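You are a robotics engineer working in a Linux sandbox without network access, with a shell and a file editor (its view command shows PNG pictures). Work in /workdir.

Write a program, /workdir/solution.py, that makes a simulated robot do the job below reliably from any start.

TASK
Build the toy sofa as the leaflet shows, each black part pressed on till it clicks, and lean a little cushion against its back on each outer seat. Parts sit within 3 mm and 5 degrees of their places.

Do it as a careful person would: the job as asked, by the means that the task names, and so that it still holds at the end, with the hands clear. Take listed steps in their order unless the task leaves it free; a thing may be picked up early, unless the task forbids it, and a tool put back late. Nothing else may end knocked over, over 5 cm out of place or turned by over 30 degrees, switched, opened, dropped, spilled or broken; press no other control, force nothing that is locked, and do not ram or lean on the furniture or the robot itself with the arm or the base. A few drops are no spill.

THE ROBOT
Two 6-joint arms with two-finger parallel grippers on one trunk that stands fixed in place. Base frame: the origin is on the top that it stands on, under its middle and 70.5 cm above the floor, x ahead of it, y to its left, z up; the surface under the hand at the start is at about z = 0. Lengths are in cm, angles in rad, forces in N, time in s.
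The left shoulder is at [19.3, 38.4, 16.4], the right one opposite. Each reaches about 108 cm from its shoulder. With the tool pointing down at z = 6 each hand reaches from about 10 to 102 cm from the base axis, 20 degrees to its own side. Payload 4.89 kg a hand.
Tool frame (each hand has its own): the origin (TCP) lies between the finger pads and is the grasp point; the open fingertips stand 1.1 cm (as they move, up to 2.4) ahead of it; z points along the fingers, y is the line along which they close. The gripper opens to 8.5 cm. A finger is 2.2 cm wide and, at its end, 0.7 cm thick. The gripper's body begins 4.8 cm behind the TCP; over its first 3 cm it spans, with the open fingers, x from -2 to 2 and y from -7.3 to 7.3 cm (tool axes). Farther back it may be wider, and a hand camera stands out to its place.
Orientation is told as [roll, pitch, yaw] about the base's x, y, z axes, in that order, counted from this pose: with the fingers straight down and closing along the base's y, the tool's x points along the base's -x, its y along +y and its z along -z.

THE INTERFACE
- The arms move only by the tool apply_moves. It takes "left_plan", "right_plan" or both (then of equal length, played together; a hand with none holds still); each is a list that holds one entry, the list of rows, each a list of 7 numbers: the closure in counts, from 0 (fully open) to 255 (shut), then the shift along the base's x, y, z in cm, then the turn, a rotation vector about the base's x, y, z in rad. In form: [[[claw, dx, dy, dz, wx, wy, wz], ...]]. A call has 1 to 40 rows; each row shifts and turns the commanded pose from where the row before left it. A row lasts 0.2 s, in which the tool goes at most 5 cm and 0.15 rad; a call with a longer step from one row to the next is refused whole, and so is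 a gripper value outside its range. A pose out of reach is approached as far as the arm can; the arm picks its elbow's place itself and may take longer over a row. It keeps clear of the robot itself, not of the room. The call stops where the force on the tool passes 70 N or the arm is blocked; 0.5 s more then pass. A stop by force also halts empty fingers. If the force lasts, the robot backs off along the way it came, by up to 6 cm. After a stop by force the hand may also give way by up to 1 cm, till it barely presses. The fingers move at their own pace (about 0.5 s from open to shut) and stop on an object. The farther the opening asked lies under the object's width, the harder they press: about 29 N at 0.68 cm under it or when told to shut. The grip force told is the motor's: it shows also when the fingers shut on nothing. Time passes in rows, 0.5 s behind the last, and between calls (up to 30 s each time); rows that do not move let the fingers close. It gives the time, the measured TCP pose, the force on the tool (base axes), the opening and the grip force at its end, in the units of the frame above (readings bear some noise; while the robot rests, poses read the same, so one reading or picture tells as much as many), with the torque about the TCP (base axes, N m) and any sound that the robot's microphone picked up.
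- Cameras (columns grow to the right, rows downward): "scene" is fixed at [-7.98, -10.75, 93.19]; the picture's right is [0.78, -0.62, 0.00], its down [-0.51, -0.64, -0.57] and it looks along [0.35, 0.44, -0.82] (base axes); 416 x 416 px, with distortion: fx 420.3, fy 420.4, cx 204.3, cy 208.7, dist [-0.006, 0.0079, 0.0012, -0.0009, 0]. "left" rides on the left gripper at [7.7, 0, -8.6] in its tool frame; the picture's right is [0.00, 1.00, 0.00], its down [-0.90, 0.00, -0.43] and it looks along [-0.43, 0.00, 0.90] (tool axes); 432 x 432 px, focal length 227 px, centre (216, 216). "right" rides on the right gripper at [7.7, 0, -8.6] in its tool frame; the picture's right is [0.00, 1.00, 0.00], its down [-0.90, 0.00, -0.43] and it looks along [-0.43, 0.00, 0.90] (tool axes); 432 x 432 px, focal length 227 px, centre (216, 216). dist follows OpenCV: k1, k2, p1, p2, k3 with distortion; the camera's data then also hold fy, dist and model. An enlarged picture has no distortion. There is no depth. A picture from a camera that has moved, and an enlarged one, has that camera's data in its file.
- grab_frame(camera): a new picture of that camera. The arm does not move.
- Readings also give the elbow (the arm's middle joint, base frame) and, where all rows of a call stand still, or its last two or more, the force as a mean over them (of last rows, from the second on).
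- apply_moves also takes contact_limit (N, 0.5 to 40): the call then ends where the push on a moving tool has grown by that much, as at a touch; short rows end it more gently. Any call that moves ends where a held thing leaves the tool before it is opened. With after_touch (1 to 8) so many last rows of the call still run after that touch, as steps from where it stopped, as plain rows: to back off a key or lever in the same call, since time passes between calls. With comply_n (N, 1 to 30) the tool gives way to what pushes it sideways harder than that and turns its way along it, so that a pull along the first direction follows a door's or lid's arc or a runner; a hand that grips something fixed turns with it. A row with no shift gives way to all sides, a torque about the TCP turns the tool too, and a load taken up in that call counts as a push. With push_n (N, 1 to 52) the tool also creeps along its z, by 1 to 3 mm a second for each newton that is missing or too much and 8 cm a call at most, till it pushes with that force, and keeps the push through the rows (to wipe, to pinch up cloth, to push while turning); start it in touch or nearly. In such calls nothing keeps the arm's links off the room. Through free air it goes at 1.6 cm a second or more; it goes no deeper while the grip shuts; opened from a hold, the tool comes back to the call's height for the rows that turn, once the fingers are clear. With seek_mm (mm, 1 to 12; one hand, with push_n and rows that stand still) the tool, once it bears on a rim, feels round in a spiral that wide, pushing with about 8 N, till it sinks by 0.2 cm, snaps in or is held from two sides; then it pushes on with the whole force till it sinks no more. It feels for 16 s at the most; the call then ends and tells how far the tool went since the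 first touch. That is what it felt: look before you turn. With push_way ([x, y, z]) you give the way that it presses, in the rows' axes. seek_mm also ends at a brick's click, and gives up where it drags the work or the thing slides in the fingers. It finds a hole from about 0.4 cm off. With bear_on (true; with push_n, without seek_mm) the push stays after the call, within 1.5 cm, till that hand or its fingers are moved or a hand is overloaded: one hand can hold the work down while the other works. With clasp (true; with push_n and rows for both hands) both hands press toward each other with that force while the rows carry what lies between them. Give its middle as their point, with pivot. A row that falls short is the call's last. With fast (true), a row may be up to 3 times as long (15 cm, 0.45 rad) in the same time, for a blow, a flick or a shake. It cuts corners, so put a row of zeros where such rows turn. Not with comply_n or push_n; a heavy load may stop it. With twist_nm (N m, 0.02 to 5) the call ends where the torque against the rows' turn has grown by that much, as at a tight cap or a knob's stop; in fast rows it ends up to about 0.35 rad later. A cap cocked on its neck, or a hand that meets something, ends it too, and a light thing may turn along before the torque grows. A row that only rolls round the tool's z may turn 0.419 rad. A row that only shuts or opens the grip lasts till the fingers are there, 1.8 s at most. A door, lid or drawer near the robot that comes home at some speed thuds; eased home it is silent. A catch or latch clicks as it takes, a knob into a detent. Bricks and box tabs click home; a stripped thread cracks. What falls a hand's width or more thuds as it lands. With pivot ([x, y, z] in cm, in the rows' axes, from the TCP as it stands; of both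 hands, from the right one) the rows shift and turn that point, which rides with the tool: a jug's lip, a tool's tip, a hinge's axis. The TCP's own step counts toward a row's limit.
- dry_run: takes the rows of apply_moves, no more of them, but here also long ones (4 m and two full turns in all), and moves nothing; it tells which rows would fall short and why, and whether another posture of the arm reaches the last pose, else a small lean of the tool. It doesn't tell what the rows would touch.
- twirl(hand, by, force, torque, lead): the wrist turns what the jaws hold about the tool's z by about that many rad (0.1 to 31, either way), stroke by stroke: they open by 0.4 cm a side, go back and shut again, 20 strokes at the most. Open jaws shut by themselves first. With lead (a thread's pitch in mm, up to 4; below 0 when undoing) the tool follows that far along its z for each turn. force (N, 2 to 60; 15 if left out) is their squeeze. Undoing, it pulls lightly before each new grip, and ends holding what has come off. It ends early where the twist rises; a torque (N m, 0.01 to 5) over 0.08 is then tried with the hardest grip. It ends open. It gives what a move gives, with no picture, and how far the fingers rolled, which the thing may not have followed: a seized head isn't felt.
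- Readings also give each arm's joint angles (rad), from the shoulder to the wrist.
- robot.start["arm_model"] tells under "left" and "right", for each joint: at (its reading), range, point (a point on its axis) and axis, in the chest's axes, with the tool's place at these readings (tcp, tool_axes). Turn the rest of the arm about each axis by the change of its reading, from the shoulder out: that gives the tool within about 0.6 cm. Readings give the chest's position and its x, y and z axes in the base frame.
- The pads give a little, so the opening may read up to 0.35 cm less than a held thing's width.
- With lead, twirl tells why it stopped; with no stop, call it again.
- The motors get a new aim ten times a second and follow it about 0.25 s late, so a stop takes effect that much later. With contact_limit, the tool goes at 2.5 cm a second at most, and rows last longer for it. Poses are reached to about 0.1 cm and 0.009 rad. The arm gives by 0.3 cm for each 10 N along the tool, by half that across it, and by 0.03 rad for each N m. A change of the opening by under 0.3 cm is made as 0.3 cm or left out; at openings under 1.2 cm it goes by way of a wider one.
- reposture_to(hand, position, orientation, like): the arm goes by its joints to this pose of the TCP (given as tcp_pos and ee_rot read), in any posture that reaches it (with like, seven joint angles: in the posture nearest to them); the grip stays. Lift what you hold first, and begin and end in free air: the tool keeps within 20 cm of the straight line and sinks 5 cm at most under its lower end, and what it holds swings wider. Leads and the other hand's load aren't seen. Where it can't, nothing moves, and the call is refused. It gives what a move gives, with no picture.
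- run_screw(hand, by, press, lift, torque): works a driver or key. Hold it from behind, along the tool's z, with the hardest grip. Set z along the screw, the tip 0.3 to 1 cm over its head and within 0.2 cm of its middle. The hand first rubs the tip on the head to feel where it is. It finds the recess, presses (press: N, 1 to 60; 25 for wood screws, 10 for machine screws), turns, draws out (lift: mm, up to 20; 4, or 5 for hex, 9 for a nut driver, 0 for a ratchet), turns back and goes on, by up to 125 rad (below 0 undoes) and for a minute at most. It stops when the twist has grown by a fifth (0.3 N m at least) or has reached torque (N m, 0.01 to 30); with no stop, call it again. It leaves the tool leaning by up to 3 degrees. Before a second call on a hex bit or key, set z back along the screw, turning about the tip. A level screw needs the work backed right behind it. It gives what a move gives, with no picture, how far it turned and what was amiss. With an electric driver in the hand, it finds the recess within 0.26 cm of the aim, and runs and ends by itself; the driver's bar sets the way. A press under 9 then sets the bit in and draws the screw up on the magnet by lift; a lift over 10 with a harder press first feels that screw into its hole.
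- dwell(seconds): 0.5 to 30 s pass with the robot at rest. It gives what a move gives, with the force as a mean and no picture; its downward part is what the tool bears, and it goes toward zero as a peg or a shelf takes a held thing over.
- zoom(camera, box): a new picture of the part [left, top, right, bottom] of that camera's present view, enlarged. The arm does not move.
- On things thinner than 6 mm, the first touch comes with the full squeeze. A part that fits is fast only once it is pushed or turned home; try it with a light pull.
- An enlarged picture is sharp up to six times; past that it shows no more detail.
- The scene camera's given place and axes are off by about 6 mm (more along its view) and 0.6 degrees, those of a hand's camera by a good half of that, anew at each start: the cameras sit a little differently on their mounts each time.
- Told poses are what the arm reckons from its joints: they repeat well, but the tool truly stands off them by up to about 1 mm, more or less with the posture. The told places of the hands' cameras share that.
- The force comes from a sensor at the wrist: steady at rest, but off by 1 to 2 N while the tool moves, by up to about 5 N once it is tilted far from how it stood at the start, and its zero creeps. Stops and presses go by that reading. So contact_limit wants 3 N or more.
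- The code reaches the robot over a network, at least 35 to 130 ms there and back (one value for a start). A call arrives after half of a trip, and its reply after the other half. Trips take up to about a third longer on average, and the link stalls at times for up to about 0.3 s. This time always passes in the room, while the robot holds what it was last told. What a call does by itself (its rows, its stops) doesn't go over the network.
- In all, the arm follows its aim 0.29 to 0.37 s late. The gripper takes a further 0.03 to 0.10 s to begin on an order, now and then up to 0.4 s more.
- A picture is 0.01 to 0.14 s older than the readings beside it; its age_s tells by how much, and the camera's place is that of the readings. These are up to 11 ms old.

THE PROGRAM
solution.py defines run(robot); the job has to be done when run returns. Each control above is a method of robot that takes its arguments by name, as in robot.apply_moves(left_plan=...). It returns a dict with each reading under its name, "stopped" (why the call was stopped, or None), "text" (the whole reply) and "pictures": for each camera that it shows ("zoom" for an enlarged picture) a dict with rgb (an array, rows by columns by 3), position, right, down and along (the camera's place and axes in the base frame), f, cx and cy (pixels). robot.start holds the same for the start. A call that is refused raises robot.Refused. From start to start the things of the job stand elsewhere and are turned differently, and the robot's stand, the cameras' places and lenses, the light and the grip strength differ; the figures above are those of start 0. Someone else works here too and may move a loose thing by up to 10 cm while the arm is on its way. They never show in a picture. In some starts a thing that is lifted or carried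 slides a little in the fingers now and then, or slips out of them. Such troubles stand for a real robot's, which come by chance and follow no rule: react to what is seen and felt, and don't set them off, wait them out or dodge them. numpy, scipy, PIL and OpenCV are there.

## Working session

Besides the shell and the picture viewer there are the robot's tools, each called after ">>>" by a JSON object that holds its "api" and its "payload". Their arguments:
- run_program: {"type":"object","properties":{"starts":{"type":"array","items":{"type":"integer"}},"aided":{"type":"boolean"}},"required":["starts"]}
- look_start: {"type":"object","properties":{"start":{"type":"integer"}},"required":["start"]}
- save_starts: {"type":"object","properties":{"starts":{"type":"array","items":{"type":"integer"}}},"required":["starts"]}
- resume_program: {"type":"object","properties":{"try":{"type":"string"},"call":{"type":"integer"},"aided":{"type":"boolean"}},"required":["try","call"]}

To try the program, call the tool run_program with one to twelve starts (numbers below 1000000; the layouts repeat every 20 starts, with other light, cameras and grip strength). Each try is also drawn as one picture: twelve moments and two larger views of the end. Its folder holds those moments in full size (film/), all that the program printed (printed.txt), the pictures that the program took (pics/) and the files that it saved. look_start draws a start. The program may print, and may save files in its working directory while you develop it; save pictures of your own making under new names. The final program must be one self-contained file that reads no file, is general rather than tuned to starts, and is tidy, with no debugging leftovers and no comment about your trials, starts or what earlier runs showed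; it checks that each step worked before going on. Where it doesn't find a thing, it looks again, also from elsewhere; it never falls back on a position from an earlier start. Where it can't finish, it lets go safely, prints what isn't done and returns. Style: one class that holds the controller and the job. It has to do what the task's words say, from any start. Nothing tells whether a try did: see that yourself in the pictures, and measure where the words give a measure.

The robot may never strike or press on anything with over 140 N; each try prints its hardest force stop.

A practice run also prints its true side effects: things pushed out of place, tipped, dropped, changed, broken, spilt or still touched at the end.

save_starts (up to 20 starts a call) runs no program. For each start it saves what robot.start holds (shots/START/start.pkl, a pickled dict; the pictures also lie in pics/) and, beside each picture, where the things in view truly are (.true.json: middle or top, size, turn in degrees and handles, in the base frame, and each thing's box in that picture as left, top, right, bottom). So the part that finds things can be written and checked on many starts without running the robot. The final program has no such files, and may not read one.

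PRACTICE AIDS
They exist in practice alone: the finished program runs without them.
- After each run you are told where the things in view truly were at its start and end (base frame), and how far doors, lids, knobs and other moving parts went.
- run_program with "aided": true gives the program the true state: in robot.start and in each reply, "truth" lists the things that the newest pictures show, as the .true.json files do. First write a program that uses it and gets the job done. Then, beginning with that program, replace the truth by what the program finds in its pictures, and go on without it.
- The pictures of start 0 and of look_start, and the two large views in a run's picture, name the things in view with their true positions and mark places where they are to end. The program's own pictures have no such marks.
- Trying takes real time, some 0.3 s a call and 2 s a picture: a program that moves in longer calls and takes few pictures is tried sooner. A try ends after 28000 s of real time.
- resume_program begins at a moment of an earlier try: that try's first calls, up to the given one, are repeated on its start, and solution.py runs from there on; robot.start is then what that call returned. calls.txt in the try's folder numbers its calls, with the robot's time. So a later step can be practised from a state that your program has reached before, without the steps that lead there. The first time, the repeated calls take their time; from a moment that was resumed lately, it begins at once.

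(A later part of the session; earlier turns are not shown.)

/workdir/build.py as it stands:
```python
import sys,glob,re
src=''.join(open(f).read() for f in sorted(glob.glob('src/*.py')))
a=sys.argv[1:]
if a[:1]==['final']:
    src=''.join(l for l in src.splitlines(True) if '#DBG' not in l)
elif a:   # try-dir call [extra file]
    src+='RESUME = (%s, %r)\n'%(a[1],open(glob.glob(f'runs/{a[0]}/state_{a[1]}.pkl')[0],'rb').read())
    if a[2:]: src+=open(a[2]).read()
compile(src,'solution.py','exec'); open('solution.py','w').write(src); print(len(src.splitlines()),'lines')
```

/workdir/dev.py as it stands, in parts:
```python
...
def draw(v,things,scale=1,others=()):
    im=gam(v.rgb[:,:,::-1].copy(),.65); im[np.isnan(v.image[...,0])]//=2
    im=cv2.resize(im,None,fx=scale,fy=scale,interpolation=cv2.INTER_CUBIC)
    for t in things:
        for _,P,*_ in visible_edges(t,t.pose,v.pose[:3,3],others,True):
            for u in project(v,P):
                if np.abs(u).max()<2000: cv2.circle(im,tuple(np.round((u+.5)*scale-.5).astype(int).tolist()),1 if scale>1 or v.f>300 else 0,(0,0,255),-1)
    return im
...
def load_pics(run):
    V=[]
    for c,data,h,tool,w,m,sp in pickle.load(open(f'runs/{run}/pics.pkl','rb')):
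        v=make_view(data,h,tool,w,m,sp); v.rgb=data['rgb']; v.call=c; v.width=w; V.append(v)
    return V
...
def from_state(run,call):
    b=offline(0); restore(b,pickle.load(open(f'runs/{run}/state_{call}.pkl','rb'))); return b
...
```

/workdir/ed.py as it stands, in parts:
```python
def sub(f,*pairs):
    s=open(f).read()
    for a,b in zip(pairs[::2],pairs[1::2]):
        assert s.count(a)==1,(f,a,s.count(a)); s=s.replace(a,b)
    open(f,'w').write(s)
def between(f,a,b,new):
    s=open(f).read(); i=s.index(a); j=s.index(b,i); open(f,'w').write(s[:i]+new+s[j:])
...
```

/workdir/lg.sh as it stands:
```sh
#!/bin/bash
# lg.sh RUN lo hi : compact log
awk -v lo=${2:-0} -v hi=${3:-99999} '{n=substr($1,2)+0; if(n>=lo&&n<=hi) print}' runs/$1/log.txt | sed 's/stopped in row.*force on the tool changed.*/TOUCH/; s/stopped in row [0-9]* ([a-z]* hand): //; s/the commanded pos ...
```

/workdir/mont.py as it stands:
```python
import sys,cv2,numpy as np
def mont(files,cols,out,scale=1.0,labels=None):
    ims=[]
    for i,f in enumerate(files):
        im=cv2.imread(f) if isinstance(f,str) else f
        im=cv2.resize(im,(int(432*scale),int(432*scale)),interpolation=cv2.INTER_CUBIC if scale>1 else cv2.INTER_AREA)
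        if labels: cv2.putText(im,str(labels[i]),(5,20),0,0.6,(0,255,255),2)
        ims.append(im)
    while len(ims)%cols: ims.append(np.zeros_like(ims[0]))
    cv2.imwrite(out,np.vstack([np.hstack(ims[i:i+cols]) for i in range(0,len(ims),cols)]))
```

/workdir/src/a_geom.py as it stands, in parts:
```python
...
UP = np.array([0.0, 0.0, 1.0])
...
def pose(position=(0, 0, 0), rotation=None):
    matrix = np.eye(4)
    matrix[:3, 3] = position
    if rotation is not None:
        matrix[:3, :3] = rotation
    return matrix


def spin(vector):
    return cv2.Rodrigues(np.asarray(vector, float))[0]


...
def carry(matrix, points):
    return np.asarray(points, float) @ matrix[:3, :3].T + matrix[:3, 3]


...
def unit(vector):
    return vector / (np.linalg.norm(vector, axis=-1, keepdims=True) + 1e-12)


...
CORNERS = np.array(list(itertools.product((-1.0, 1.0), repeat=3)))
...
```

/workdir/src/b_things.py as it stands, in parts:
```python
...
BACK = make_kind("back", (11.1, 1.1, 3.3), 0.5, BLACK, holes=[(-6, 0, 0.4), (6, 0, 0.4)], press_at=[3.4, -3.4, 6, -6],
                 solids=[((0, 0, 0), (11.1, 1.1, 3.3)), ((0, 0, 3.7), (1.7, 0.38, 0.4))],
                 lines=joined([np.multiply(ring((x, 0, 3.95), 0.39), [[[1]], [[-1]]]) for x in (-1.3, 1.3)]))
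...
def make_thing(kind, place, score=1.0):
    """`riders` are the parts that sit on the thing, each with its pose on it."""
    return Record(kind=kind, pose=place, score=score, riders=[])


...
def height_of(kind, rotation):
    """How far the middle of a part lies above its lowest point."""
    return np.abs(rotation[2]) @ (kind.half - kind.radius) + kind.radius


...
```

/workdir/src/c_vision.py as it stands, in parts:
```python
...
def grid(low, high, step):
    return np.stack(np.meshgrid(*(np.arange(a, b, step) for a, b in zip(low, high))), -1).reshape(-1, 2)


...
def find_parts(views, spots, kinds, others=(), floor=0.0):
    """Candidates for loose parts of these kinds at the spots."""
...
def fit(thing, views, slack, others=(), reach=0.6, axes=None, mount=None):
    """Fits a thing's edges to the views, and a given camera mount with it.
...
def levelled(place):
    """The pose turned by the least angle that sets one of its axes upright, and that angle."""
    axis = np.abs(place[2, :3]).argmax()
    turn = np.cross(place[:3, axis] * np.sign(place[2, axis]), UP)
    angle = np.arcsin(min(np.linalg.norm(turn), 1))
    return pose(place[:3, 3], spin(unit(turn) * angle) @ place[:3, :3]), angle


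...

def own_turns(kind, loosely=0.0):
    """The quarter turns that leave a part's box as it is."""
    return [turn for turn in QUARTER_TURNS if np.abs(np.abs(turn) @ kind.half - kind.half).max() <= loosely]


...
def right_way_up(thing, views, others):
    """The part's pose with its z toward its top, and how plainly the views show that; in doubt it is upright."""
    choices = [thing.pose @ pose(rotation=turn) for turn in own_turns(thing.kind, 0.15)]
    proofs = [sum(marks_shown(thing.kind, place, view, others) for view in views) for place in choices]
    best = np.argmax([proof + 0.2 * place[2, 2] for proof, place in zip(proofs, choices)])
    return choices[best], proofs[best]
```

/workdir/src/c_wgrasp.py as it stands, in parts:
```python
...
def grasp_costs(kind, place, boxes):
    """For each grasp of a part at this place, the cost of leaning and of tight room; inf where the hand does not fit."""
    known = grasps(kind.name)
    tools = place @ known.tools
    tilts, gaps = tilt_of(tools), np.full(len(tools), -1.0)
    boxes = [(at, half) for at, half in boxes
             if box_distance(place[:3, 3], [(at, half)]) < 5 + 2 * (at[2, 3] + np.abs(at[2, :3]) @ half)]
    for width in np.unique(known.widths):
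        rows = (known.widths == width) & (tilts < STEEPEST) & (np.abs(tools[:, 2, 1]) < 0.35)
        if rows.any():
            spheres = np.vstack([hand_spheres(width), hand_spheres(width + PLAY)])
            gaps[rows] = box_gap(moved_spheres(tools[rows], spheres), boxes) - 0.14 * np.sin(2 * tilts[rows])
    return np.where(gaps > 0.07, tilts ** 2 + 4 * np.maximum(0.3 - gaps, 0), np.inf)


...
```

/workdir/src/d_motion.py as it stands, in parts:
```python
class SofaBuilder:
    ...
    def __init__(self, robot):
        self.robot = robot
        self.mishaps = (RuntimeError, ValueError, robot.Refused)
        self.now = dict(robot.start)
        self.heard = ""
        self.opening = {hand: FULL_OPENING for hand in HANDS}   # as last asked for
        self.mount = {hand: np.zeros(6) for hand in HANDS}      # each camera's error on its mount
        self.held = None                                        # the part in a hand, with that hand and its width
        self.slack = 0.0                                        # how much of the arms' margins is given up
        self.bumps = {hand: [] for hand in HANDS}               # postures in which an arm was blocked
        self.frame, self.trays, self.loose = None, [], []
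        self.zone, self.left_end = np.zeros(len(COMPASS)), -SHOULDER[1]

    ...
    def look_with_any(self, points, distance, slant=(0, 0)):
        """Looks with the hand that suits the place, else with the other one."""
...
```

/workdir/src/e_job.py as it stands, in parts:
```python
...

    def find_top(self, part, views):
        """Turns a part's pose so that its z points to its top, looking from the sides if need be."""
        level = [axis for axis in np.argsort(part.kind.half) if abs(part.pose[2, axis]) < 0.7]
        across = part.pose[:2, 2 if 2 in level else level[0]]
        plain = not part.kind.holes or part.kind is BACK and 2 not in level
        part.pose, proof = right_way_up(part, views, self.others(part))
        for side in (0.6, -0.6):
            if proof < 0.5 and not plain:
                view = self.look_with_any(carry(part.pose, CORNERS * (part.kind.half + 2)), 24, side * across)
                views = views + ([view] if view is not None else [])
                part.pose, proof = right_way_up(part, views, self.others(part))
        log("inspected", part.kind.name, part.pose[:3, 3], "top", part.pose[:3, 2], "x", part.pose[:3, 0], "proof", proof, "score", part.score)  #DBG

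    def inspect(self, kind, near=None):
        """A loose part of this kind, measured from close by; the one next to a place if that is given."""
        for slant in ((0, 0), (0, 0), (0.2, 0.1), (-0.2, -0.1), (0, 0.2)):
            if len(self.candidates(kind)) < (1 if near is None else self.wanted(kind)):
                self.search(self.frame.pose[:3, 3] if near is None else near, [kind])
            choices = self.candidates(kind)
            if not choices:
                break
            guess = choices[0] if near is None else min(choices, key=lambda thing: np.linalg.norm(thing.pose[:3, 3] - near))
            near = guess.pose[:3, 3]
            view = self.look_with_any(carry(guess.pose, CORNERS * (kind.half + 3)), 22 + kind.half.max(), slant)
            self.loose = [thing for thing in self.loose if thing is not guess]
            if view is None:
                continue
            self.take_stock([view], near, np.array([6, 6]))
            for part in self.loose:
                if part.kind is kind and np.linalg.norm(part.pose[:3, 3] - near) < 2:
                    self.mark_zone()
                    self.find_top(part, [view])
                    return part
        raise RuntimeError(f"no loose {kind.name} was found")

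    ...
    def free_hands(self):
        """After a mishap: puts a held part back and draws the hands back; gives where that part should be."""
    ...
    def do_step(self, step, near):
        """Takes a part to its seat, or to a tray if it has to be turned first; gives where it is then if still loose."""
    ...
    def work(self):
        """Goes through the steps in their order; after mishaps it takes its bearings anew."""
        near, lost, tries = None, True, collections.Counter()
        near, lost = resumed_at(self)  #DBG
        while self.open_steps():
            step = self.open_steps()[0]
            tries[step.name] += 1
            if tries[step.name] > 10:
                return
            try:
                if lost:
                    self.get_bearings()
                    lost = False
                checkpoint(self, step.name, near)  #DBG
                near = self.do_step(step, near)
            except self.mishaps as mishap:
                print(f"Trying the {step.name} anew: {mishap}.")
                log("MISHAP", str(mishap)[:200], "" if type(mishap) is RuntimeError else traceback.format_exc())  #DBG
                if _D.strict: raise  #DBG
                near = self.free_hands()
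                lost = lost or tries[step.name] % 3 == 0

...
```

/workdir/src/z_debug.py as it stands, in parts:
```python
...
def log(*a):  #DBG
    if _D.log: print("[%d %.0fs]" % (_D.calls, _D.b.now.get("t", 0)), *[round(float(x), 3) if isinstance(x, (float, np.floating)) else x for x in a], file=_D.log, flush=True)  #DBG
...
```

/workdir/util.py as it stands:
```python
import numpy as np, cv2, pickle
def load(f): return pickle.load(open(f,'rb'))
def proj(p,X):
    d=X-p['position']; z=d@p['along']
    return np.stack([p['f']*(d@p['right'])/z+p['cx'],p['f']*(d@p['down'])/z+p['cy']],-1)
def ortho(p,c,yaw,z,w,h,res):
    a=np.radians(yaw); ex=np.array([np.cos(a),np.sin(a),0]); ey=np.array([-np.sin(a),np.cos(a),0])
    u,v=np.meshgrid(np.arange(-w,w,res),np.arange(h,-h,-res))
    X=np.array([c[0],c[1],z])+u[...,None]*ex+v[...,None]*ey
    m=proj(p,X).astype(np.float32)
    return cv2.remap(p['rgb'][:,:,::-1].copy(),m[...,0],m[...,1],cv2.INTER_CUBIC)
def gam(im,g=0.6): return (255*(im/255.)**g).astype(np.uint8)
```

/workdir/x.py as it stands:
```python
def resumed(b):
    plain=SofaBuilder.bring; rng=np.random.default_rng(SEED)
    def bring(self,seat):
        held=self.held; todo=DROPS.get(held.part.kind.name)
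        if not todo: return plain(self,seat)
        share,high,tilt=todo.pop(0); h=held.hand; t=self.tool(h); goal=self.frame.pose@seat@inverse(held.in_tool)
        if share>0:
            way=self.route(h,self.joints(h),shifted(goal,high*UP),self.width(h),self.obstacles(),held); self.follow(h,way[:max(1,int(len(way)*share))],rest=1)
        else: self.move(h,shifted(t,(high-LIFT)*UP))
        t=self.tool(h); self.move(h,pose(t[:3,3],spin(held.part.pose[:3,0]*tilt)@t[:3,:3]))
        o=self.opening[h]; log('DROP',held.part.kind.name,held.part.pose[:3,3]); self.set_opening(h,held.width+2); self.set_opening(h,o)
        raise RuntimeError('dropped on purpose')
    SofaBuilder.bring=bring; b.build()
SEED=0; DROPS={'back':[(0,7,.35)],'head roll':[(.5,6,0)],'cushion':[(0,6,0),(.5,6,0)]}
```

```bash
cd /workdir && cat > t18.py <<'E'
exec(open('dev.py').read())
V=[v for v in load_pics('018_start9') if 240<=v.call<=258]; print([(v.call,v.hand) for v in V])
at=np.array([39.5,34.6,1.5])
ims=[]
for v in V[:2]:
    spots=grid(at[:2]-6,at[:2]+6,.3); F=find_parts([v],spots,[BACK]); F.sort(key=rank,reverse=True)
    for t in F[:3]:
        print(v.call,t.score,t.pose[:3,3],np.abs(t.pose[2,:3]).argmax())
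        for sl in ((1,1,.5,.1,.1,.2),(1,1,1,.3,.3,.2)):
          for reach in (.6,1.0):
            r=fit(t,[v],sl,[],reach=reach); print('   ',sl,reach,'%.2f'%r.share,r.pose[:3,3],np.degrees(levelled(r.pose)[1]),r.doubt)
    t=F[0]; ims.append(cv2.resize(draw(v,[t],2),(600,600)))
    # tilted starts
    for ax in range(3):
        if abs(t.pose[2,ax])>.7: continue
        for a in (-.5,-.25,.25,.5):
            R=spin(t.pose[:3,ax]*a)@t.pose[:3,:3]; P=pose((*t.pose[:2,3],height_of(BACK,R)),R)
            r=fit(make_thing(BACK,P),[v],(1,1,.5,.1,.1,.2),[]); print('  start',ax,a,'%.2f'%r.share,r.pose[:3,3],np.degrees(levelled(r.pose)[1]), 'low %.2f'%(r.pose[2,3]-height_of(BACK,r.pose[:3,:3])))
cv2.imwrite('v/a.png',np.hstack(ims))
E
python3 t18.py; grep -i "back" runs/018_start9/printed.txt | tail -3; ls runs/018_start9 | head -30
```

```text
[(242, 'right'), (247, 'left'), (250, 'left'), (253, 'left'), (258, 'right')]
242 0.5098557042703032 [39.5  34.6   1.35] 1
    (1, 1, 0.5, 0.1, 0.1, 0.2) 0.6 0.75 [39.54 34.6   1.28] 0.9634489353667275 [0.09 0.09 0.37 0.05 0.06 0.01]
    (1, 1, 0.5, 0.1, 0.1, 0.2) 1.0 0.75 [39.54 34.6   1.28] 0.9208492881907967 [0.09 0.1  0.37 0.05 0.06 0.01]
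    (1, 1, 1, 0.3, 0.3, 0.2) 0.6 0.74 [39.54 34.59  1.22] 1.1717033347181633 [0.15 0.1  0.59 0.06 0.09 0.01]
    (1, 1, 1, 0.3, 0.3, 0.2) 1.0 0.75 [39.54 34.6   1.26] 1.3732355851493576 [0.15 0.1  0.58 0.07 0.09 0.01]
242 0.4276658702403941 [39.2  37.3   1.35] 1
    (1, 1, 0.5, 0.1, 0.1, 0.2) 0.6 0.68 [39.18 37.03  1.29] 1.0222920342348945 [0.1  0.1  0.43 0.07 0.07 0.01]
    (1, 1, 0.5, 0.1, 0.1, 0.2) 1.0 0.68 [39.19 37.03  1.29] 0.9117177025000764 [0.1  0.1  0.43 0.07 0.07 0.01]
    (1, 1, 1, 0.3, 0.3, 0.2) 0.6 0.70 [39.16 37.03  1.32] 3.0447344340699063 [0.14 0.1  0.66 0.09 0.08 0.01]
    (1, 1, 1, 0.3, 0.3, 0.2) 1.0 0.70 [39.17 37.03  1.3 ] 2.753014635926461 [0.15 0.1  0.67 0.09 0.09 0.01]
242 0.34181356629379456 [37.4  34.    3.55] 2
    (1, 1, 0.5, 0.1, 0.1, 0.2) 0.6 0.50 [37.06 34.28  3.53] 0.9558519638056191 [0.29 0.26 0.4  0.08 0.09 0.01]
    (1, 1, 0.5, 0.1, 0.1, 0.2) 1.0 0.47 [37.06 34.29  3.55] 0.602315667748395 [0.29 0.3  0.42 0.09 0.09 0.01]
    (1, 1, 1, 0.3, 0.3, 0.2) 0.6 0.50 [37.14 34.25  3.52] 2.4595393958296876 [0.6  0.29 0.55 0.08 0.2  0.01]
    (1, 1, 1, 0.3, 0.3, 0.2) 1.0 0.48 [37.13 34.36  3.53] 3.902773112371904 [0.46 0.28 0.63 0.07 0.15 0.01]
  start 0 -0.5 0.70 [39.51 34.68  2.35] 28.47464619767016 low -0.16
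  start 0 -0.25 0.64 [39.63 34.64  1.58] 16.62822960291273 low -0.44
  start 0 0.25 0.73 [39.31 34.62  1.93] 11.062784161963128 low 0.10
  start 0 0.5 0.65 [39.57 34.67  2.38] 26.45376218891549 low -0.21
  start 2 -0.5 0.53 [39.21 34.19  6.05] 29.019449392473028 low -0.14
  start 2 -0.25 0.67 [39.35 34.51  3.61] 13.767719901023401 low -0.07
  start 2 0.25 0.65 [39.39 34.38  3.66] 14.036212543163417 low -0.02
  start 2 0.5 0.53 [39.25 34.27  6.11] 29.039875063478963 low -0.10
247 0.6506895693391561 [39.5  34.6   1.35] 1
    (1, 1, 0.5, 0.1, 0.1, 0.2) 0.6 0.71 [39.51 34.65  1.04] 1.5677302210864288 [0.05 0.18 0.23 0.05 0.07 0.01]
    (1, 1, 0.5, 0.1, 0.1, 0.2) 1.0 0.72 [39.51 34.65  1.04] 1.3959904077443681 [0.05 0.18 0.24 0.05 0.07 0.01]
    (1, 1, 1, 0.3, 0.3, 0.2) 0.6 0.73 [39.5  34.7   0.89] 3.869471800810162 [0.05 0.19 0.26 0.06 0.08 0.01]
    (1, 1, 1, 0.3, 0.3, 0.2) 1.0 0.71 [39.55 34.45  1.16] 5.774525346471009 [0.06 0.17 0.29 0.06 0.08 0.01]
247 0.5084954480361193 [39.2  37.    1.35] 1
    (1, 1, 0.5, 0.1, 0.1, 0.2) 0.6 0.67 [39.2  36.83  1.13] 2.3516178492233046 [0.06 0.18 0.29 0.06 0.08 0.01]
    (1, 1, 0.5, 0.1, 0.1, 0.2) 1.0 0.68 [39.2  36.83  1.12] 2.2999789592189526 [0.06 0.18 0.29 0.06 0.08 0.01]
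    (1, 1, 1, 0.3, 0.3, 0.2) 0.6 0.67 [39.2  36.82  1.12] 7.832908222223643 [0.06 0.18 0.44 0.06 0.09 0.01]
    (1, 1, 1, 0.3, 0.3, 0.2) 1.0 0.68 [39.08 36.76  0.94] 12.0982494126378 [0.05 0.15 0.36 0.06 0.09 0.01]
247 0.41772481956563534 [38.3  32.8   3.55] 2
    (1, 1, 0.5, 0.1, 0.1, 0.2) 0.6 0.51 [38.31 33.03  3.66] 2.450032303365449 [0.25 0.18 0.45 0.06 0.08 0.01]
    (1, 1, 0.5, 0.1, 0.1, 0.2) 1.0 0.51 [38.27 33.22  3.54] 0.8069883148950403 [0.24 0.16 0.45 0.05 0.08 0.01]
    (1, 1, 1, 0.3, 0.3, 0.2) 0.6 0.52 [38.3  33.05  3.64] 3.110523776336103 [0.41 0.29 0.85 0.1  0.13 0.02]
    (1, 1, 1, 0.3, 0.3, 0.2) 1.0 0.52 [38.3  33.05  3.64] 3.1201480879346932 [0.42 0.29 0.85 0.1  0.13 0.02]
  start 0 -0.5 0.74 [39.44 34.51  2.35] 30.140453593928207 low -0.15
  start 0 -0.25 0.68 [39.6  34.68  1.83] 13.991303107412264 low 0.02
  start 0 0.25 0.79 [39.44 34.68  1.8 ] 17.828777744864777 low -0.14
  start 0 0.5 0.53 [39.5  34.68  2.23] 28.271870461243015 low -0.14
  start 2 -0.5 0.46 [39.48 34.7   6.06] 28.910851171175793 low -0.12
  start 2 -0.25 0.39 [39.68 34.67  3.71] 13.364117630572133 low 0.14
  start 2 0.25 0.60 [40.   34.23  3.67] 15.745702943894726 low -0.31
  start 2 0.5 0.31 [39.71 34.45  6.04] 29.659858083244668 low -0.30
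Trying the back anew: the fingers did not close on the back as planned.
Trying the back anew: the fingers did not close on the back as planned.
Not done: back, head roll, left cushion, right cushion.
calls.txt
film
film.png
log.txt
pics
pics.pkl
printed.txt
solution.py
state_222.pkl
state_239.pkl
state_263.pkl
state_349.pkl
state_390.pkl
state_411.pkl
state_480.pkl
state_499.pkl
state_520.pkl
state_585.pkl
```

View /workdir/v/a.png

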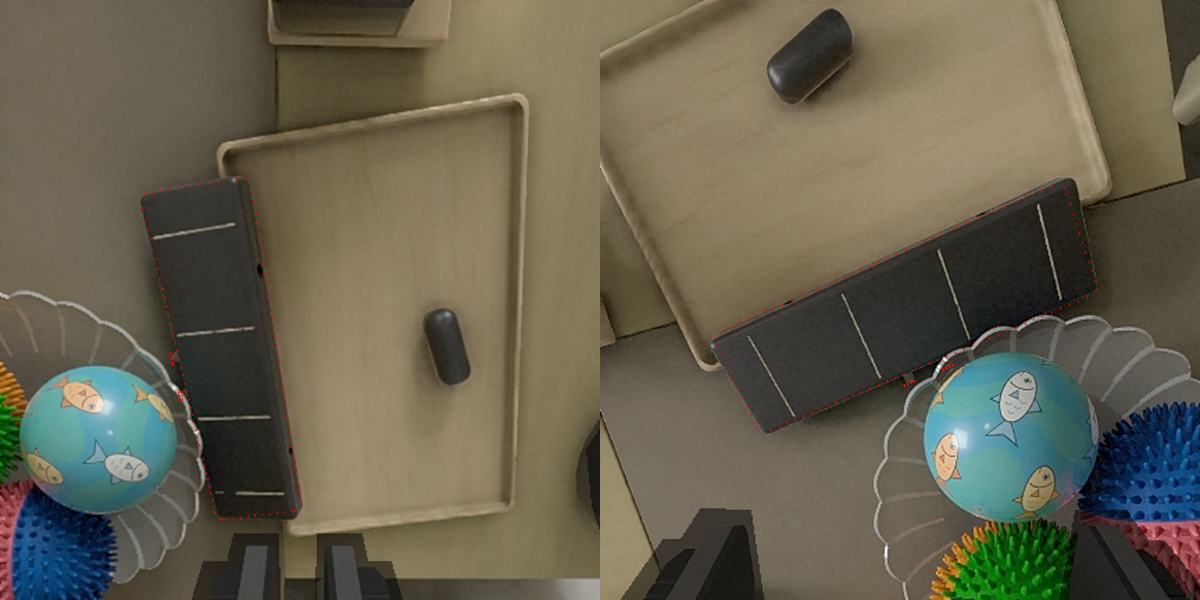

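```bash
cd /workdir && cat > t18.py <<'E'
exec(open('dev.py').read())
V=[v for v in load_pics('018_start9') if 245<=v.call<=253]; print([(v.call,v.hand) for v in V])
b=from_state('018_start9',263); t=[t for t in b.loose if t.kind is BACK][0]
print(t.pose, b.trays[1].pose)
for sl in ((1,1,.5,.1,.1,.2),(1,1,1,.3,.3,.2)):
  for reach in (.6,1.0,1.5):
    r=fit(t,V,sl,[],reach=reach); print('   ',sl,reach,'%.2f'%r.share,r.pose[:3,3],np.degrees(levelled(r.pose)[1]),r.doubt)
for a in (-.5,-.25,.25,.5):
    R=spin(t.pose[:3,0]*a)@t.pose[:3,:3]; P=pose((*t.pose[:2,3],height_of(BACK,R)),R)
    r=fit(make_thing(BACK,P),V,(1,1,.5,.1,.1,.2),[]); print('  start',a,'%.2f'%r.share,r.pose[:3,3],np.degrees(levelled(r.pose)[1]), 'low %.2f'%(r.pose[2,3]-height_of(BACK,r.pose[:3,:3])))
    x=make_thing(BACK,r.pose); p,pr=right_way_up(x,V,[]); print('     top',p[:3,2],pr)
r=fit(t,V,(1,1,1,.3,.3,.2),[],reach=1.5)
cv2.imwrite('v/a.png',np.hstack([cv2.resize(draw(v,[make_thing(BACK,r.pose)],2),(500,500)) for v in V]))
E
python3 t18.py
```

```text
[(247, 'left'), (250, 'left'), (253, 'left')]
[[-0.15  0.   -0.99 39.52]
 [ 0.99 -0.   -0.15 34.65]
 [-0.   -1.   -0.    1.1 ]
 [ 0.    0.    0.    1.  ]] [[ 0.16  0.99  0.   29.12]
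 [-0.99  0.16  0.   33.51]
 [ 0.    0.    1.    1.2 ]
 [ 0.    0.    0.    1.  ]]
    (1, 1, 0.5, 0.1, 0.1, 0.2) 0.6 0.63 [39.45 34.65  1.42] 2.7611500162969604 [0.03 0.07 0.07 0.01 0.02 0.  ]
    (1, 1, 0.5, 0.1, 0.1, 0.2) 1.0 0.62 [39.38 34.7   1.84] 10.530427477897248 [0.03 0.06 0.05 0.01 0.03 0.  ]
    (1, 1, 0.5, 0.1, 0.1, 0.2) 1.5 0.58 [39.45 34.62  1.45] 2.894099714421647 [0.03 0.07 0.07 0.01 0.03 0.  ]
    (1, 1, 1, 0.3, 0.3, 0.2) 0.6 0.72 [39.4  34.73  1.85] 15.029091474009578 [0.04 0.06 0.07 0.01 0.04 0.01]
    (1, 1, 1, 0.3, 0.3, 0.2) 1.0 0.71 [39.42 34.69  1.85] 17.938786614731765 [0.04 0.07 0.07 0.01 0.03 0.01]
    (1, 1, 1, 0.3, 0.3, 0.2) 1.5 0.71 [39.43 34.7   1.86] 17.884020666287928 [0.04 0.07 0.07 0.01 0.03 0.01]
  start -0.5 0.44 [39.63 34.56  2.81] 24.552236959273987 low 0.58
     top [0.9  0.14 0.42] 0.0
  start -0.25 0.48 [39.58 34.71  2.27] 9.497439894756074 low 0.37
     top [0.98 0.14 0.16] -0.3
  start 0.25 0.70 [39.43 34.69  1.86] 17.62675591389685 low -0.09
     top [ 0.94  0.14 -0.3 ] 1.0
  start 0.5 0.66 [39.45 34.7   1.94] 24.18870968490012 low -0.26
     top [ 0.9   0.14 -0.41] 0.8836867
```

View /workdir/v/a.png

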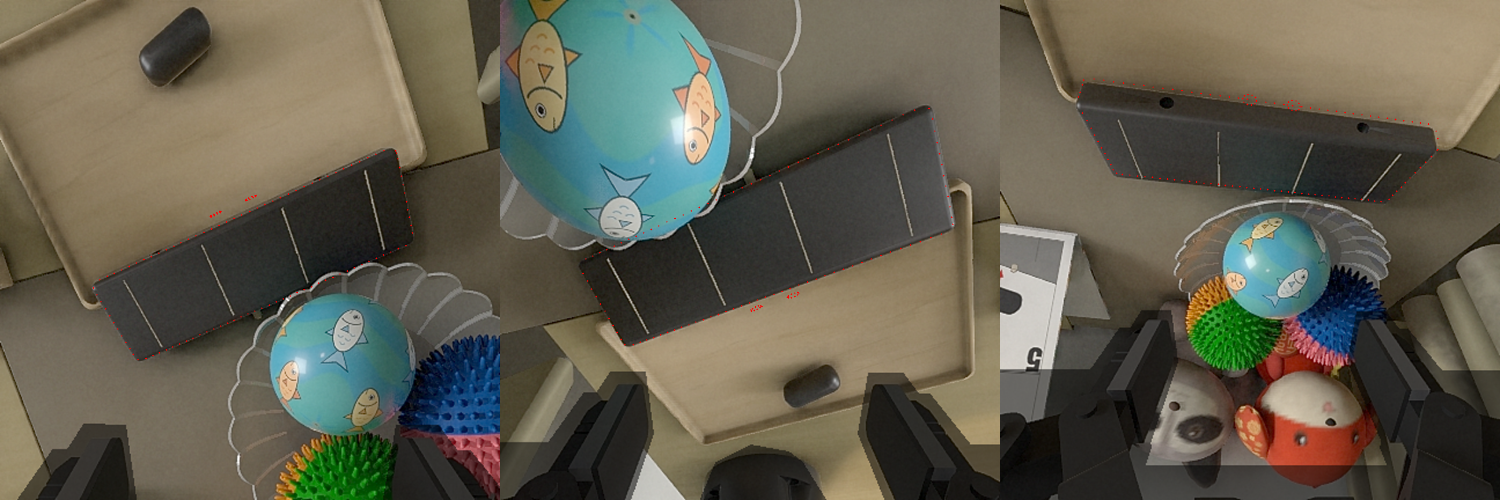

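```bash
cd /workdir && cat ed.py && python3 - <<'E'
exec(open('ed.py').read())
sub(C,'''def own_turns(kind, loosely=0.0):''','''def propped(thing, views, others):
    """The pose of a part that may lie tilted on a rim or on another part, from views from several sides."""
    flat = levelled(thing.pose)[0]
    plain = fit(make_thing(thing.kind, flat), views, (0.5, 0.5, 0.05, 1e-3, 1e-3, 0.1), others, reach=0.4)
    results = []
    for axis, angle in itertools.product(np.argsort(np.abs(flat[2, :3]))[:2], (0.0, 0.3, -0.3, 0.6, -0.6)):
        turn = spin(flat[:3, axis] * angle) @ flat[:3, :3]
        rise = height_of(thing.kind, turn) - height_of(thing.kind, flat[:3, :3])
        trial = make_thing(thing.kind, pose(flat[:3, 3] + min(rise, 1.5) * UP, turn))
        results.append(fit(trial, views, (1, 1, 1, 0.3, 0.3, 0.2), others, reach=0.8))
    best = max(results, key=lambda result: result.share)
    log("propped", round(plain.share, 2), round(best.share, 2), best.pose[:3, 3], np.degrees(levelled(best.pose)[1]))  #DBG
    return best.pose if best.share > plain.share + 0.06 else plain.pose


def own_turns(kind, loosely=0.0):''')
between(J,'''    def find_top(self, part, views):''','''    def inspect(self''','''    def find_top(self, part, views):
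        """Turns a part's pose so that its z points to its top. Where that or its lean is in doubt, looks from the sides."""
        level = [axis for axis in np.argsort(part.kind.half) if abs(part.pose[2, axis]) < 0.7]
        across = unit(part.pose[:2, 2 if 2 in level else level[0]])
        plain = not part.kind.holes or part.kind is BACK and 2 not in level
        odd, others = self.wary or part.score < 0.82, self.others(part)
        for side in (0.6, -0.6):
            if odd or not plain and right_way_up(part, views, others)[1] < 0.5:
                view = self.look_with_any(carry(part.pose, CORNERS * (part.kind.half + 2)), 30, side * across)
                views = views + ([view] if view is not None else [])
        if odd and len(views) > 1:
            part.pose = propped(part, views, others)
        part.pose, proof = right_way_up(part, views, others)
        log("inspected", part.kind.name, part.pose[:3, 3], "top", part.pose[:3, 2], "x", part.pose[:3, 0], "proof", proof, "score", part.score)  #DBG

''')
sub(D,'''        self.bumps = {hand''','''        self.wary = False                                       # whether the last try ended in a mishap
        self.bumps = {hand''')
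sub(J,'''                near = self.do_step(step, near)
''','''                near, self.wary = self.do_step(step, near), False
''','''                near = self.free_hands()
''','''                near, self.wary = self.free_hands(), True
''')
sub(G,'''(np.abs(tools[:, 2, 1]) < 0.35)''','''(np.abs(tools[:, 2, 1]) < 0.35 + levelled(place)[1])''')
E
grep -n "def between" -A6 ed.py; sed -n '/def find_top/,/def inspect/p' src/e_job.py | tail -5; python3 build.py 015_start9 222 x.py
```

```text
def sub(f,*pairs):
    s=open(f).read()
    for a,b in zip(pairs[::2],pairs[1::2]):
        assert s.count(a)==1,(f,a,s.count(a)); s=s.replace(a,b)
    open(f,'w').write(s)
def between(f,a,b,new):
    s=open(f).read(); i=s.index(a); j=s.index(b,i); open(f,'w').write(s[:i]+new+s[j:])
A,B,C,G,D,J,Z=['src/'+n+'.py' for n in ('a_geom','b_things','c_vision','c_wgrasp','d_motion','e_job','z_debug')]
6:def between(f,a,b,new):
7-    s=open(f).read(); i=s.index(a); j=s.index(b,i); open(f,'w').write(s[:i]+new+s[j:])
8-A,B,C,G,D,J,Z=['src/'+n+'.py' for n in ('a_geom','b_things','c_vision','c_wgrasp','d_motion','e_job','z_debug')]
            part.pose = propped(part, views, others)
        part.pose, proof = right_way_up(part, views, others)
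        log("inspected", part.kind.name, part.pose[:3, 3], "top", part.pose[:3, 2], "x", part.pose[:3, 0], "proof", proof, "score", part.score)  #DBG

    def inspect(self, kind, near=None):
1797 lines
```

>>> {"api": "resume_program", "payload": {"try": "015_start9", "call": 222}}

```text
start 9: the program ran to its end; ended at 1058 s after 377 calls; force stops 0; side effects: none; picture: runs/019_start9/film.png
truly, at the start (base frame, cm): toy sofa frame middle [31.9, 5.8, 1.8], turned 88.0 degrees; toy cushion middle [47.0, -11.5, 2.8], turned -87.0 degrees; toy cushion middle [47.4, -18.9, 2.8], turned -87.0 degrees; toy sofa seat middle [23.6, -20.6, 1.5], turned 179.0 degrees; toy sofa seat middle [31.7, -14.7, 1.5], turned -86.0 degrees; toy sofa seat middle [40.6, -17.0, 1.5], turned -89.0 degrees; toy sofa arm middle [22.1, 42.0, 1.6], turned 32.0 degrees; toy sofa arm middle [25.1, 26.0, 1.6], turned -95.0 degrees; toy sofa back middle [34.0, 34.4, 4.2], turned -82.0 degrees; toy head roll middle [25.1, 33.1, 1.7], turned -68.0 degrees; red plush dog middle [71.7, 50.6, 10.3]; pink and blue spiky ball middle [53.6, 46.9, 5.9], turned 13.0 degrees; green and orange spiky ball middle [57.9, 36.9, 5.9], turned 11.0 degrees; grey plush raccoon middle [72.0, 32.6, 9.0]; toy sofa leaflet middle [64.9, -1.3, 13.3], turned -87.0 degrees; teal fish ball middle [47.8, 38.4, 5.2], turned -90.0 degrees
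truly, at the end (base frame, cm): toy sofa frame middle [31.6, 5.9, 1.8], turned 89.0 degrees; toy cushion middle [30.1, 0.1, 6.7], turned 89.0 degrees; toy cushion middle [30.4, 11.7, 6.7], turned 89.0 degrees; toy sofa seat middle [32.2, 5.9, 3.4], turned 178.0 degrees; toy sofa seat middle [32.1, 0.1, 3.4], turned -91.0 degrees; toy sofa seat middle [32.3, 11.7, 3.4], turned 89.0 degrees; toy sofa arm middle [32.6, -4.1, 4.7], turned -91.0 degrees; toy sofa arm middle [32.9, 15.8, 4.7], turned 89.0 degrees; toy sofa back middle [28.1, 6.0, 6.1], turned -91.0 degrees; toy head roll middle [28.1, 6.0, 10.2], turned -91.0 degrees
Trying the back anew: dropped on purpose.
Trying the back anew: there is no room to stand the back up.
Trying the back anew: there is no room to stand the back up.
Trying the back anew: something lies where the back was to be set down.
Trying the head roll anew: dropped on purpose.
Trying the left cushion anew: dropped on purpose.
Trying the left cushion anew: dropped on purpose.
The sofa is built.
```

```bash
cd /workdir && ./lg.sh 019_start9 239 700 200 | grep -v "check frame\|in hand\|hover"
```

```text
[239 440s] ===== back
[239 440s] search for ['back'] [35. 33. 2.]
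[242 443s] stock [35. 33.] cu2(46.9,-11.5,2.8)0.94 cu2(47.4,-18.9,2.8)0.91 he2(25.1,33.0,1.7)0.91 he2(36.6,45.4,1.2)0.65
[242 443s] search for ['back'] [35. 48.9 2. ]
[247 454s] stock [35. 48.9] cu2(46.9,-11.5,2.8)0.94 cu2(47.4,-18.9,2.8)0.91 he2(25.2,33.1,1.7)0.89 ba1(39.3,34.9,1.1)0.63
[250 460s] stock [39.28 34.91] cu2(46.9,-11.5,2.8)0.94 cu2(47.4,-18.9,2.8)0.91 he2(25.2,33.1,1.7)0.89 ba1(39.2,35.2,2.0)0.61
[257 478s] propped 0.5 0.81 [39.25 34.9 2.7 ] 6.781
[257 478s] inspected back [39.25 34.9 2.7 ] top [0.98 0.18 0.12] x [ 0.18 -0.98 0. ] proof 1.0 score 0.61
[261 489s] plan right cost 5.374 width 6.6 grasp [ 4.5 -0.93 0. ] [0. 1. 0.] tilts 0.118 0.118 to [39.25 34.9 2.7 ]
[265 495s] gripped 6.59 29.6 [-0.1, -0.6, 0.6] [0.04 0.04 0.05]
[266 496s] MISHAP there is no room to stand the back up 
[272 505s] lowered [-0.04 -0.01 -0.1 ] [-0.3, -0.8, 1.5] TOUCH
[275 511s] ===== back
[280 521s] stock [39.24 34.84] cu2(46.9,-11.5,2.8)0.94 cu2(47.4,-18.9,2.8)0.91 he2(25.2,33.1,1.7)0.89
[280 521s] search for ['back'] [38. 36. 2.]
[283 526s] stock [38. 36.] cu2(46.9,-11.5,2.8)0.94 he2(25.1,33.0,1.7)0.95 cu2(47.4,-18.9,2.8)0.91 ba1(39.0,35.2,1.1)0.66
[286 532s] stock [39.01 35.21] cu2(46.9,-11.5,2.8)0.94 he2(25.1,33.0,1.7)0.95 cu2(47.4,-18.9,2.8)0.91
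[286 532s] search for ['back'] [38. 36. 2.]
[289 537s] stock [38. 36.] cu2(46.9,-11.5,2.8)0.94 he2(25.1,33.0,1.7)0.94 cu2(47.4,-18.9,2.8)0.91 ba1(39.0,35.2,1.1)0.68
[292 544s] stock [39. 35.21] cu2(46.9,-11.5,2.8)0.94 he2(25.1,33.0,1.7)0.94 cu2(47.4,-18.9,2.8)0.91 ba1(38.9,35.3,1.1)0.61
[299 561s] propped 0.42 0.84 [39.2 34.93 2.68] 7.049
[299 561s] inspected back [39.2 34.93 2.68] top [0.98 0.18 0.12] x [ 0.18 -0.98 0. ] proof 1.0 score 0.612
[303 571s] plan right cost 5.378 width 6.6 grasp [ 4.5 -0.93 0. ] [0. 1. 0.] tilts 0.123 0.123 to [39.2 34.93 2.68]
[307 577s] gripped 6.59 29.0 [-0.2, -1.1, -0.1] [-0.03 -0.09 -0.01]
[308 579s] MISHAP there is no room to stand the back up 
[314 588s] lowered [-0.05 0.01 -0.11] [0.8, -0.9, -0.2] TOUCH
[326 605s] stock [ 31. -16.22] he2(25.1,33.0,1.7)0.94 cu2(47.3,-19.0,2.8)0.89 cu2(46.9,-11.5,2.8)0.86 ba1(39.2,34.9,2.7)0.61
[327 605s] dry right [15.06 30.77 29.4 ] right hand would fall short: row 30 (row 30: the arm would meet the other arm; short by 2.3 cm and 0.0 rad; another posture of the arm reaches the las
[333 617s] stock [22. 34.78] he2(25.1,33.0,1.7)0.98 cu2(47.3,-19.0,2.8)0.89 cu2(46.9,-11.5,2.8)0.86 he2(40.5,24.6,1.2)0.68
[333 617s] tray [(0.7, array([ 34.52, -16.1 ]), 3.6), (0.41, array([ 30.32, -16.4 ]), 3.6)]
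[333 617s] tray [(0.45, array([34.02, 29.71]), 9.0), (0.42, array([28.92, 33.31]), 97.2)]
[333 617s] search for ['back'] [19.31 16.62 2. ]
[336 643s] stock [19.31 16.62] he2(25.1,33.0,1.7)0.92 cu2(47.3,-19.0,2.8)0.89 cu2(46.9,-11.5,2.8)0.86 he2(40.5,24.6,1.2)0.68
[336 643s] search for ['back'] [ 8. 33.38 2. ]
[336 643s] no look right [ 8. 33.38 2. ]
[338 650s] no look left [ 8. 33.38 2. ]
[338 650s] search for ['back'] [-1. 32.11 2. ]
[343 659s] stock [-1. 32.11] he2(25.1,33.0,1.7)0.92 cu2(47.3,-19.0,2.8)0.89 cu2(46.9,-11.5,2.8)0.86 he2(40.5,24.6,1.2)0.68
[343 659s] search for ['back'] [-4. 37.06 2. ]
[344 659s] dry right [ 2.05 14.49 27.33] right hand would fall short: row 1, 2, 3, 4, 5, 6, 7, 8, 9, 10, 11, 12, 13, 14, 15, 16, 17, 18, 19, 20, 21, 22, 23, 24, 25, 26 (row 1: the arm would m
[344 659s] no look right [-4. 37.06 2. ]
[349 668s] stock [-4. 37.06] he2(25.1,33.0,1.7)0.92 cu2(47.3,-19.0,2.8)0.89 cu2(46.9,-11.5,2.8)0.86 he2(40.5,24.6,1.2)0.68
[349 668s] search for ['back'] [15.5 44.78 2. ]
[349 668s] no look left [15.5 44.78 2. ]
[351 672s] no look right [15.5 44.78 2. ]
[351 672s] search for ['back'] [-4. 44.28 2. ]
[351 672s] no look left [-4. 44.28 2. ]
[353 676s] no look right [-4. 44.28 2. ]
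[353 676s] search for ['back'] [10.25 50.78 2. ]
[353 676s] no look left [10.25 50.78 2. ]
[355 679s] no look right [10.25 50.78 2. ]
[355 679s] search for ['back'] [39.5 35.13 2. ]
[358 682s] stock [39.5 35.13] he2(25.1,33.1,1.7)0.94 cu2(47.3,-19.0,2.8)0.89 cu2(46.9,-11.5,2.8)0.86 ba1(38.9,35.1,1.6)0.72
[358 682s] ===== back
[361 689s] stock [38.93 35.13] he2(25.1,33.1,1.7)0.94 cu2(47.3,-19.0,2.8)0.89 cu2(46.9,-11.5,2.8)0.86 ba1(38.9,35.2,1.6)0.67
[367 702s] propped 0.49 0.85 [39.06 34.92 2.65] 8.156
[367 702s] inspected back [39.06 34.92 2.65] top [0.97 0.18 0.14] x [ 0.19 -0.98 0. ] proof 1.0 score 0.67
[371 712s] plan right cost 5.394 width 6.6 grasp [ 4.5 -0.93 0. ] [0. 1. 0.] tilts 0.142 0.142 to [39.06 34.92 2.65]
[375 718s] gripped 6.59 28.7 [0.5, -0.2, -0.2] [ 0. 0.06 -0.06]
[381 726s] meet [33.97 -0.02 23.97] [-0. -1. -0.] [0.3, -0.1, 0.1] [-0.06, 0.19, -0.02]
[387 736s] gripped 2.18 30.2 [-1.4, 2.9, 3.5] [ 0.05 0.03 -0.01]
[396 751s] lowered [ 0.01 -0.01 0.78] [-0.1, -0.9, 0.5] TOUCH
[396 751s] MISHAP something lies where the back was to be set down 
[402 758s] lowered [ 0.03 -0. 0.81] [0.9, -1.7, 0.9] TOUCH
[405 763s] ===== back
[405 763s] search for ['back'] [35. 26.78 2. ]
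[408 767s] stock [35. 26.78] ba2(33.4,28.2,3.8)0.90 he2(25.1,33.1,1.7)0.97 cu2(47.3,-19.0,2.8)0.89 cu2(46.9,-11.5,2.8)0.86
[411 770s] stock [33.36 28.21] ba2(33.4,28.2,3.8)0.89 he2(25.1,33.1,1.7)0.97 cu2(47.3,-19.0,2.8)0.89 cu2(46.9,-11.5,2.8)0.86
[417 781s] propped 0.73 0.93 [33.53 28.27 4.4 ] 2.85
[417 781s] inspected back [33.53 28.27 4.4 ] top [-0.04 -0.02 1. ] x [-0.86 -0.51 -0.05] proof 0.0 score 0.888
[421 793s] plan right cost 1.703 width 2.2 grasp [-0. 0. 2.07] [ 0. 0. -1.] tilts 0.05 0.0 to [28.16 5.85 5.7 ]
[425 799s] gripped 2.18 28.6 [0.4, 0.4, -0.2] [0.01 0.02 0.06]
[436 811s] lowered [0.03 0.01 0.94] [0.6, -1.5, 0.1] TOUCH
[437 814s] > it sank and bears again, or is held from two sides; snap 
[437 814s] seek [ 0.07 -0.05 -0.05] [' [0.05, -0.01, -0.98]']
[439 818s] ===== head roll
[442 822s] stock [25.09 33.1 ] he2(25.1,33.0,1.7)0.98 cu2(47.3,-19.0,2.8)0.89 cu2(46.9,-11.5,2.8)0.86
[448 832s] inspected head roll [25.14 32.99 1.7 ] top [-0. 0. 1.] x [ 0.38 -0.92 0. ] proof 0.0 score 0.976
[450 836s] plan right cost 1.95 width 2.2 grasp [-0. 0. 1.67] [ 0. 0. -1.] tilts 0.0 0.0 to [28.14 5.87 10.2 ]
[454 842s] gripped 2.18 29.6 [0.6, 0.0, -0.2] [-0.07 0.04 -0.02]
[457 847s] DROP head roll [28.3 23.16 17.19]
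[458 848s] > None thud 
[459 850s] MISHAP dropped on purpose 
[459 850s] ===== head roll
[459 850s] search for ['head roll'] [29. 23.79 2. ]
[462 854s] stock [29. 23.79] he2(28.8,23.5,1.7)0.96 cu2(47.3,-19.0,2.8)0.89 cu2(46.9,-11.5,2.8)0.86
[465 857s] stock [28.77 23.48] he2(28.8,23.4,1.7)0.94 cu2(47.3,-19.0,2.8)0.89 cu2(46.9,-11.5,2.8)0.86
[471 866s] propped 1.0 1.0 [28.77 23.48 1.63] 1.593
[471 866s] inspected head roll [28.77 23.48 1.66] top [0. 0. 1.] x [-0.23 -0.97 0. ] proof 0.0 score 0.936
[473 871s] plan right cost 1.878 width 2.2 grasp [-0. 0. 1.67] [ 0. 0. -1.] tilts 0.0 0.0 to [28.14 5.87 10.2 ]
[477 877s] gripped 2.18 29.5 [0.4, 0.2, 0.0] [-0. 0.03 -0.01]
[488 888s] lowered [0.04 0.03 0.66] [1.0, -0.1, 0.0] TOUCH
[489 891s] > it sank and bears again, or is held from two sides; snap 
[489 891s] seek [ 0.05 -0.01 -0.05] [' [-0.01, -0.01, -0.7]']
[491 895s] ===== left cushion
[494 898s] stock [ 47.35 -18.98] cu2(47.4,-19.0,2.8)0.95 cu2(46.9,-11.5,2.8)0.86
[494 898s] inspected cushion [ 47.37 -19. 2.8 ] top [0. 0. 1.] x [ 0.05 -1. 0. ] proof 0.0 score 0.95
[498 904s] plan right cost 3.963 width 4.6 grasp [ 0. -1.22 2.62] [ 0. 0.26 -0.97] tilts 0.262 0.012 to [30.44 11.64 6.63]
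[502 910s] gripped 4.6 28.0 [0.4, 0.1, 1.4] [ 0.04 -0.04 -0.01]
[505 914s] DROP cushion [ 47.3 -19.05 8.78]
[507 917s] MISHAP dropped on purpose 
[508 920s] ===== left cushion
[508 920s] search for ['cushion'] [ 43.45 -18.18 2. ]
[511 922s] stock [ 43.45 -18.18] cu2(46.9,-11.5,2.8)0.97 cu2(47.3,-19.1,2.8)0.96
[514 926s] stock [ 47.29 -19.1 ] cu2(47.3,-19.1,2.8)0.99 cu2(46.9,-11.5,2.8)0.97
[520 935s] propped 0.93 0.95 [ 47.33 -19.09 2.76] 0.811
[520 935s] inspected cushion [ 47.33 -19.09 2.76] top [-0. -0. 1.] x [ 0.05 -1. -0. ] proof 0.0 score 0.986
[522 942s] plan right cost 4.047 width 4.6 grasp [ 0. -1.22 2.62] [ 0. 0.26 -0.97] tilts 0.262 0.012 to [30.44 11.64 6.63]
[526 948s] gripped 4.6 29.2 [0.1, 0.1, 1.0] [ 0.08 -0.04 0. ]
[529 955s] DROP cushion [42.5 -2.54 17.1 ]
[530 957s] > None thud 
[531 958s] MISHAP dropped on purpose 
[531 958s] ===== left cushion
[531 958s] search for ['cushion'] [42.03 -3.18 2. ]
[534 961s] stock [42.03 -3.18] cu2(46.9,-11.6,2.8)0.97 cu1(43.4,0.1,0.7)1.00
[537 965s] stock [43.45 0.09] cu2(46.9,-11.6,2.8)0.97 cu1(43.5,0.1,0.7)1.00
[543 978s] propped 1.0 1.0 [43.47 0.1 0.66] 0.421
[543 978s] inspected cushion [43.47 0.09 0.68] top [0.16 0.99 0. ] x [ 0.99 -0.16 0. ] proof 0.0 score 1.0
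[545 985s] plan right cost 7.283 width 4.6 grasp [-0. -1.69 2.4 ] [ 0. 0.71 -0.71] tilts 0.785 0.535 to [30.44 11.64 6.63]
[549 991s] gripped 4.6 28.8 [-1.3, 1.5, -1.0] [ 0.02 0.07 -0.01]
[560 1005s] lowered [ 0.01 -0.01 -0.01] [0.3, 0.8, -1.3] TOUCH
[568 1014s] cushion 44.0 1.0 [5.79 1.36 5.04] lean 19.901 0.07 5.627
[568 1014s] ===== right cushion
[571 1016s] stock [ 46.88 -11.55] cu2(46.9,-11.6,2.8)0.97
[571 1016s] inspected cushion [ 46.94 -11.56 2.8 ] top [0. 0. 1.] x [ 0.05 -1. 0. ] proof 0.0 score 0.974
[573 1023s] plan right cost 3.841 width 4.6 grasp [ 0. -1.22 2.62] [ 0. 0.26 -0.97] tilts 0.262 0.012 to [30.2 0.04 6.63]
[577 1028s] gripped 4.6 28.3 [0.1, -0.1, 1.4] [-0.05 0. 0.05]
[588 1044s] lowered [ 0.02 -0. 0.11] [0.5, -0.1, 0.5] TOUCH
[596 1052s] cushion 44.0 1.0 [5.79 1.36 5.04] lean 20.095 0.072 5.818
[596 1052s] cushion 44.0 1.0 [-5.79 1.4 5.04] lean 18.236 0.112 3.939
[596 1052s] RESULT built
[598 1058s] end; cpu 87.956 pics 83
```

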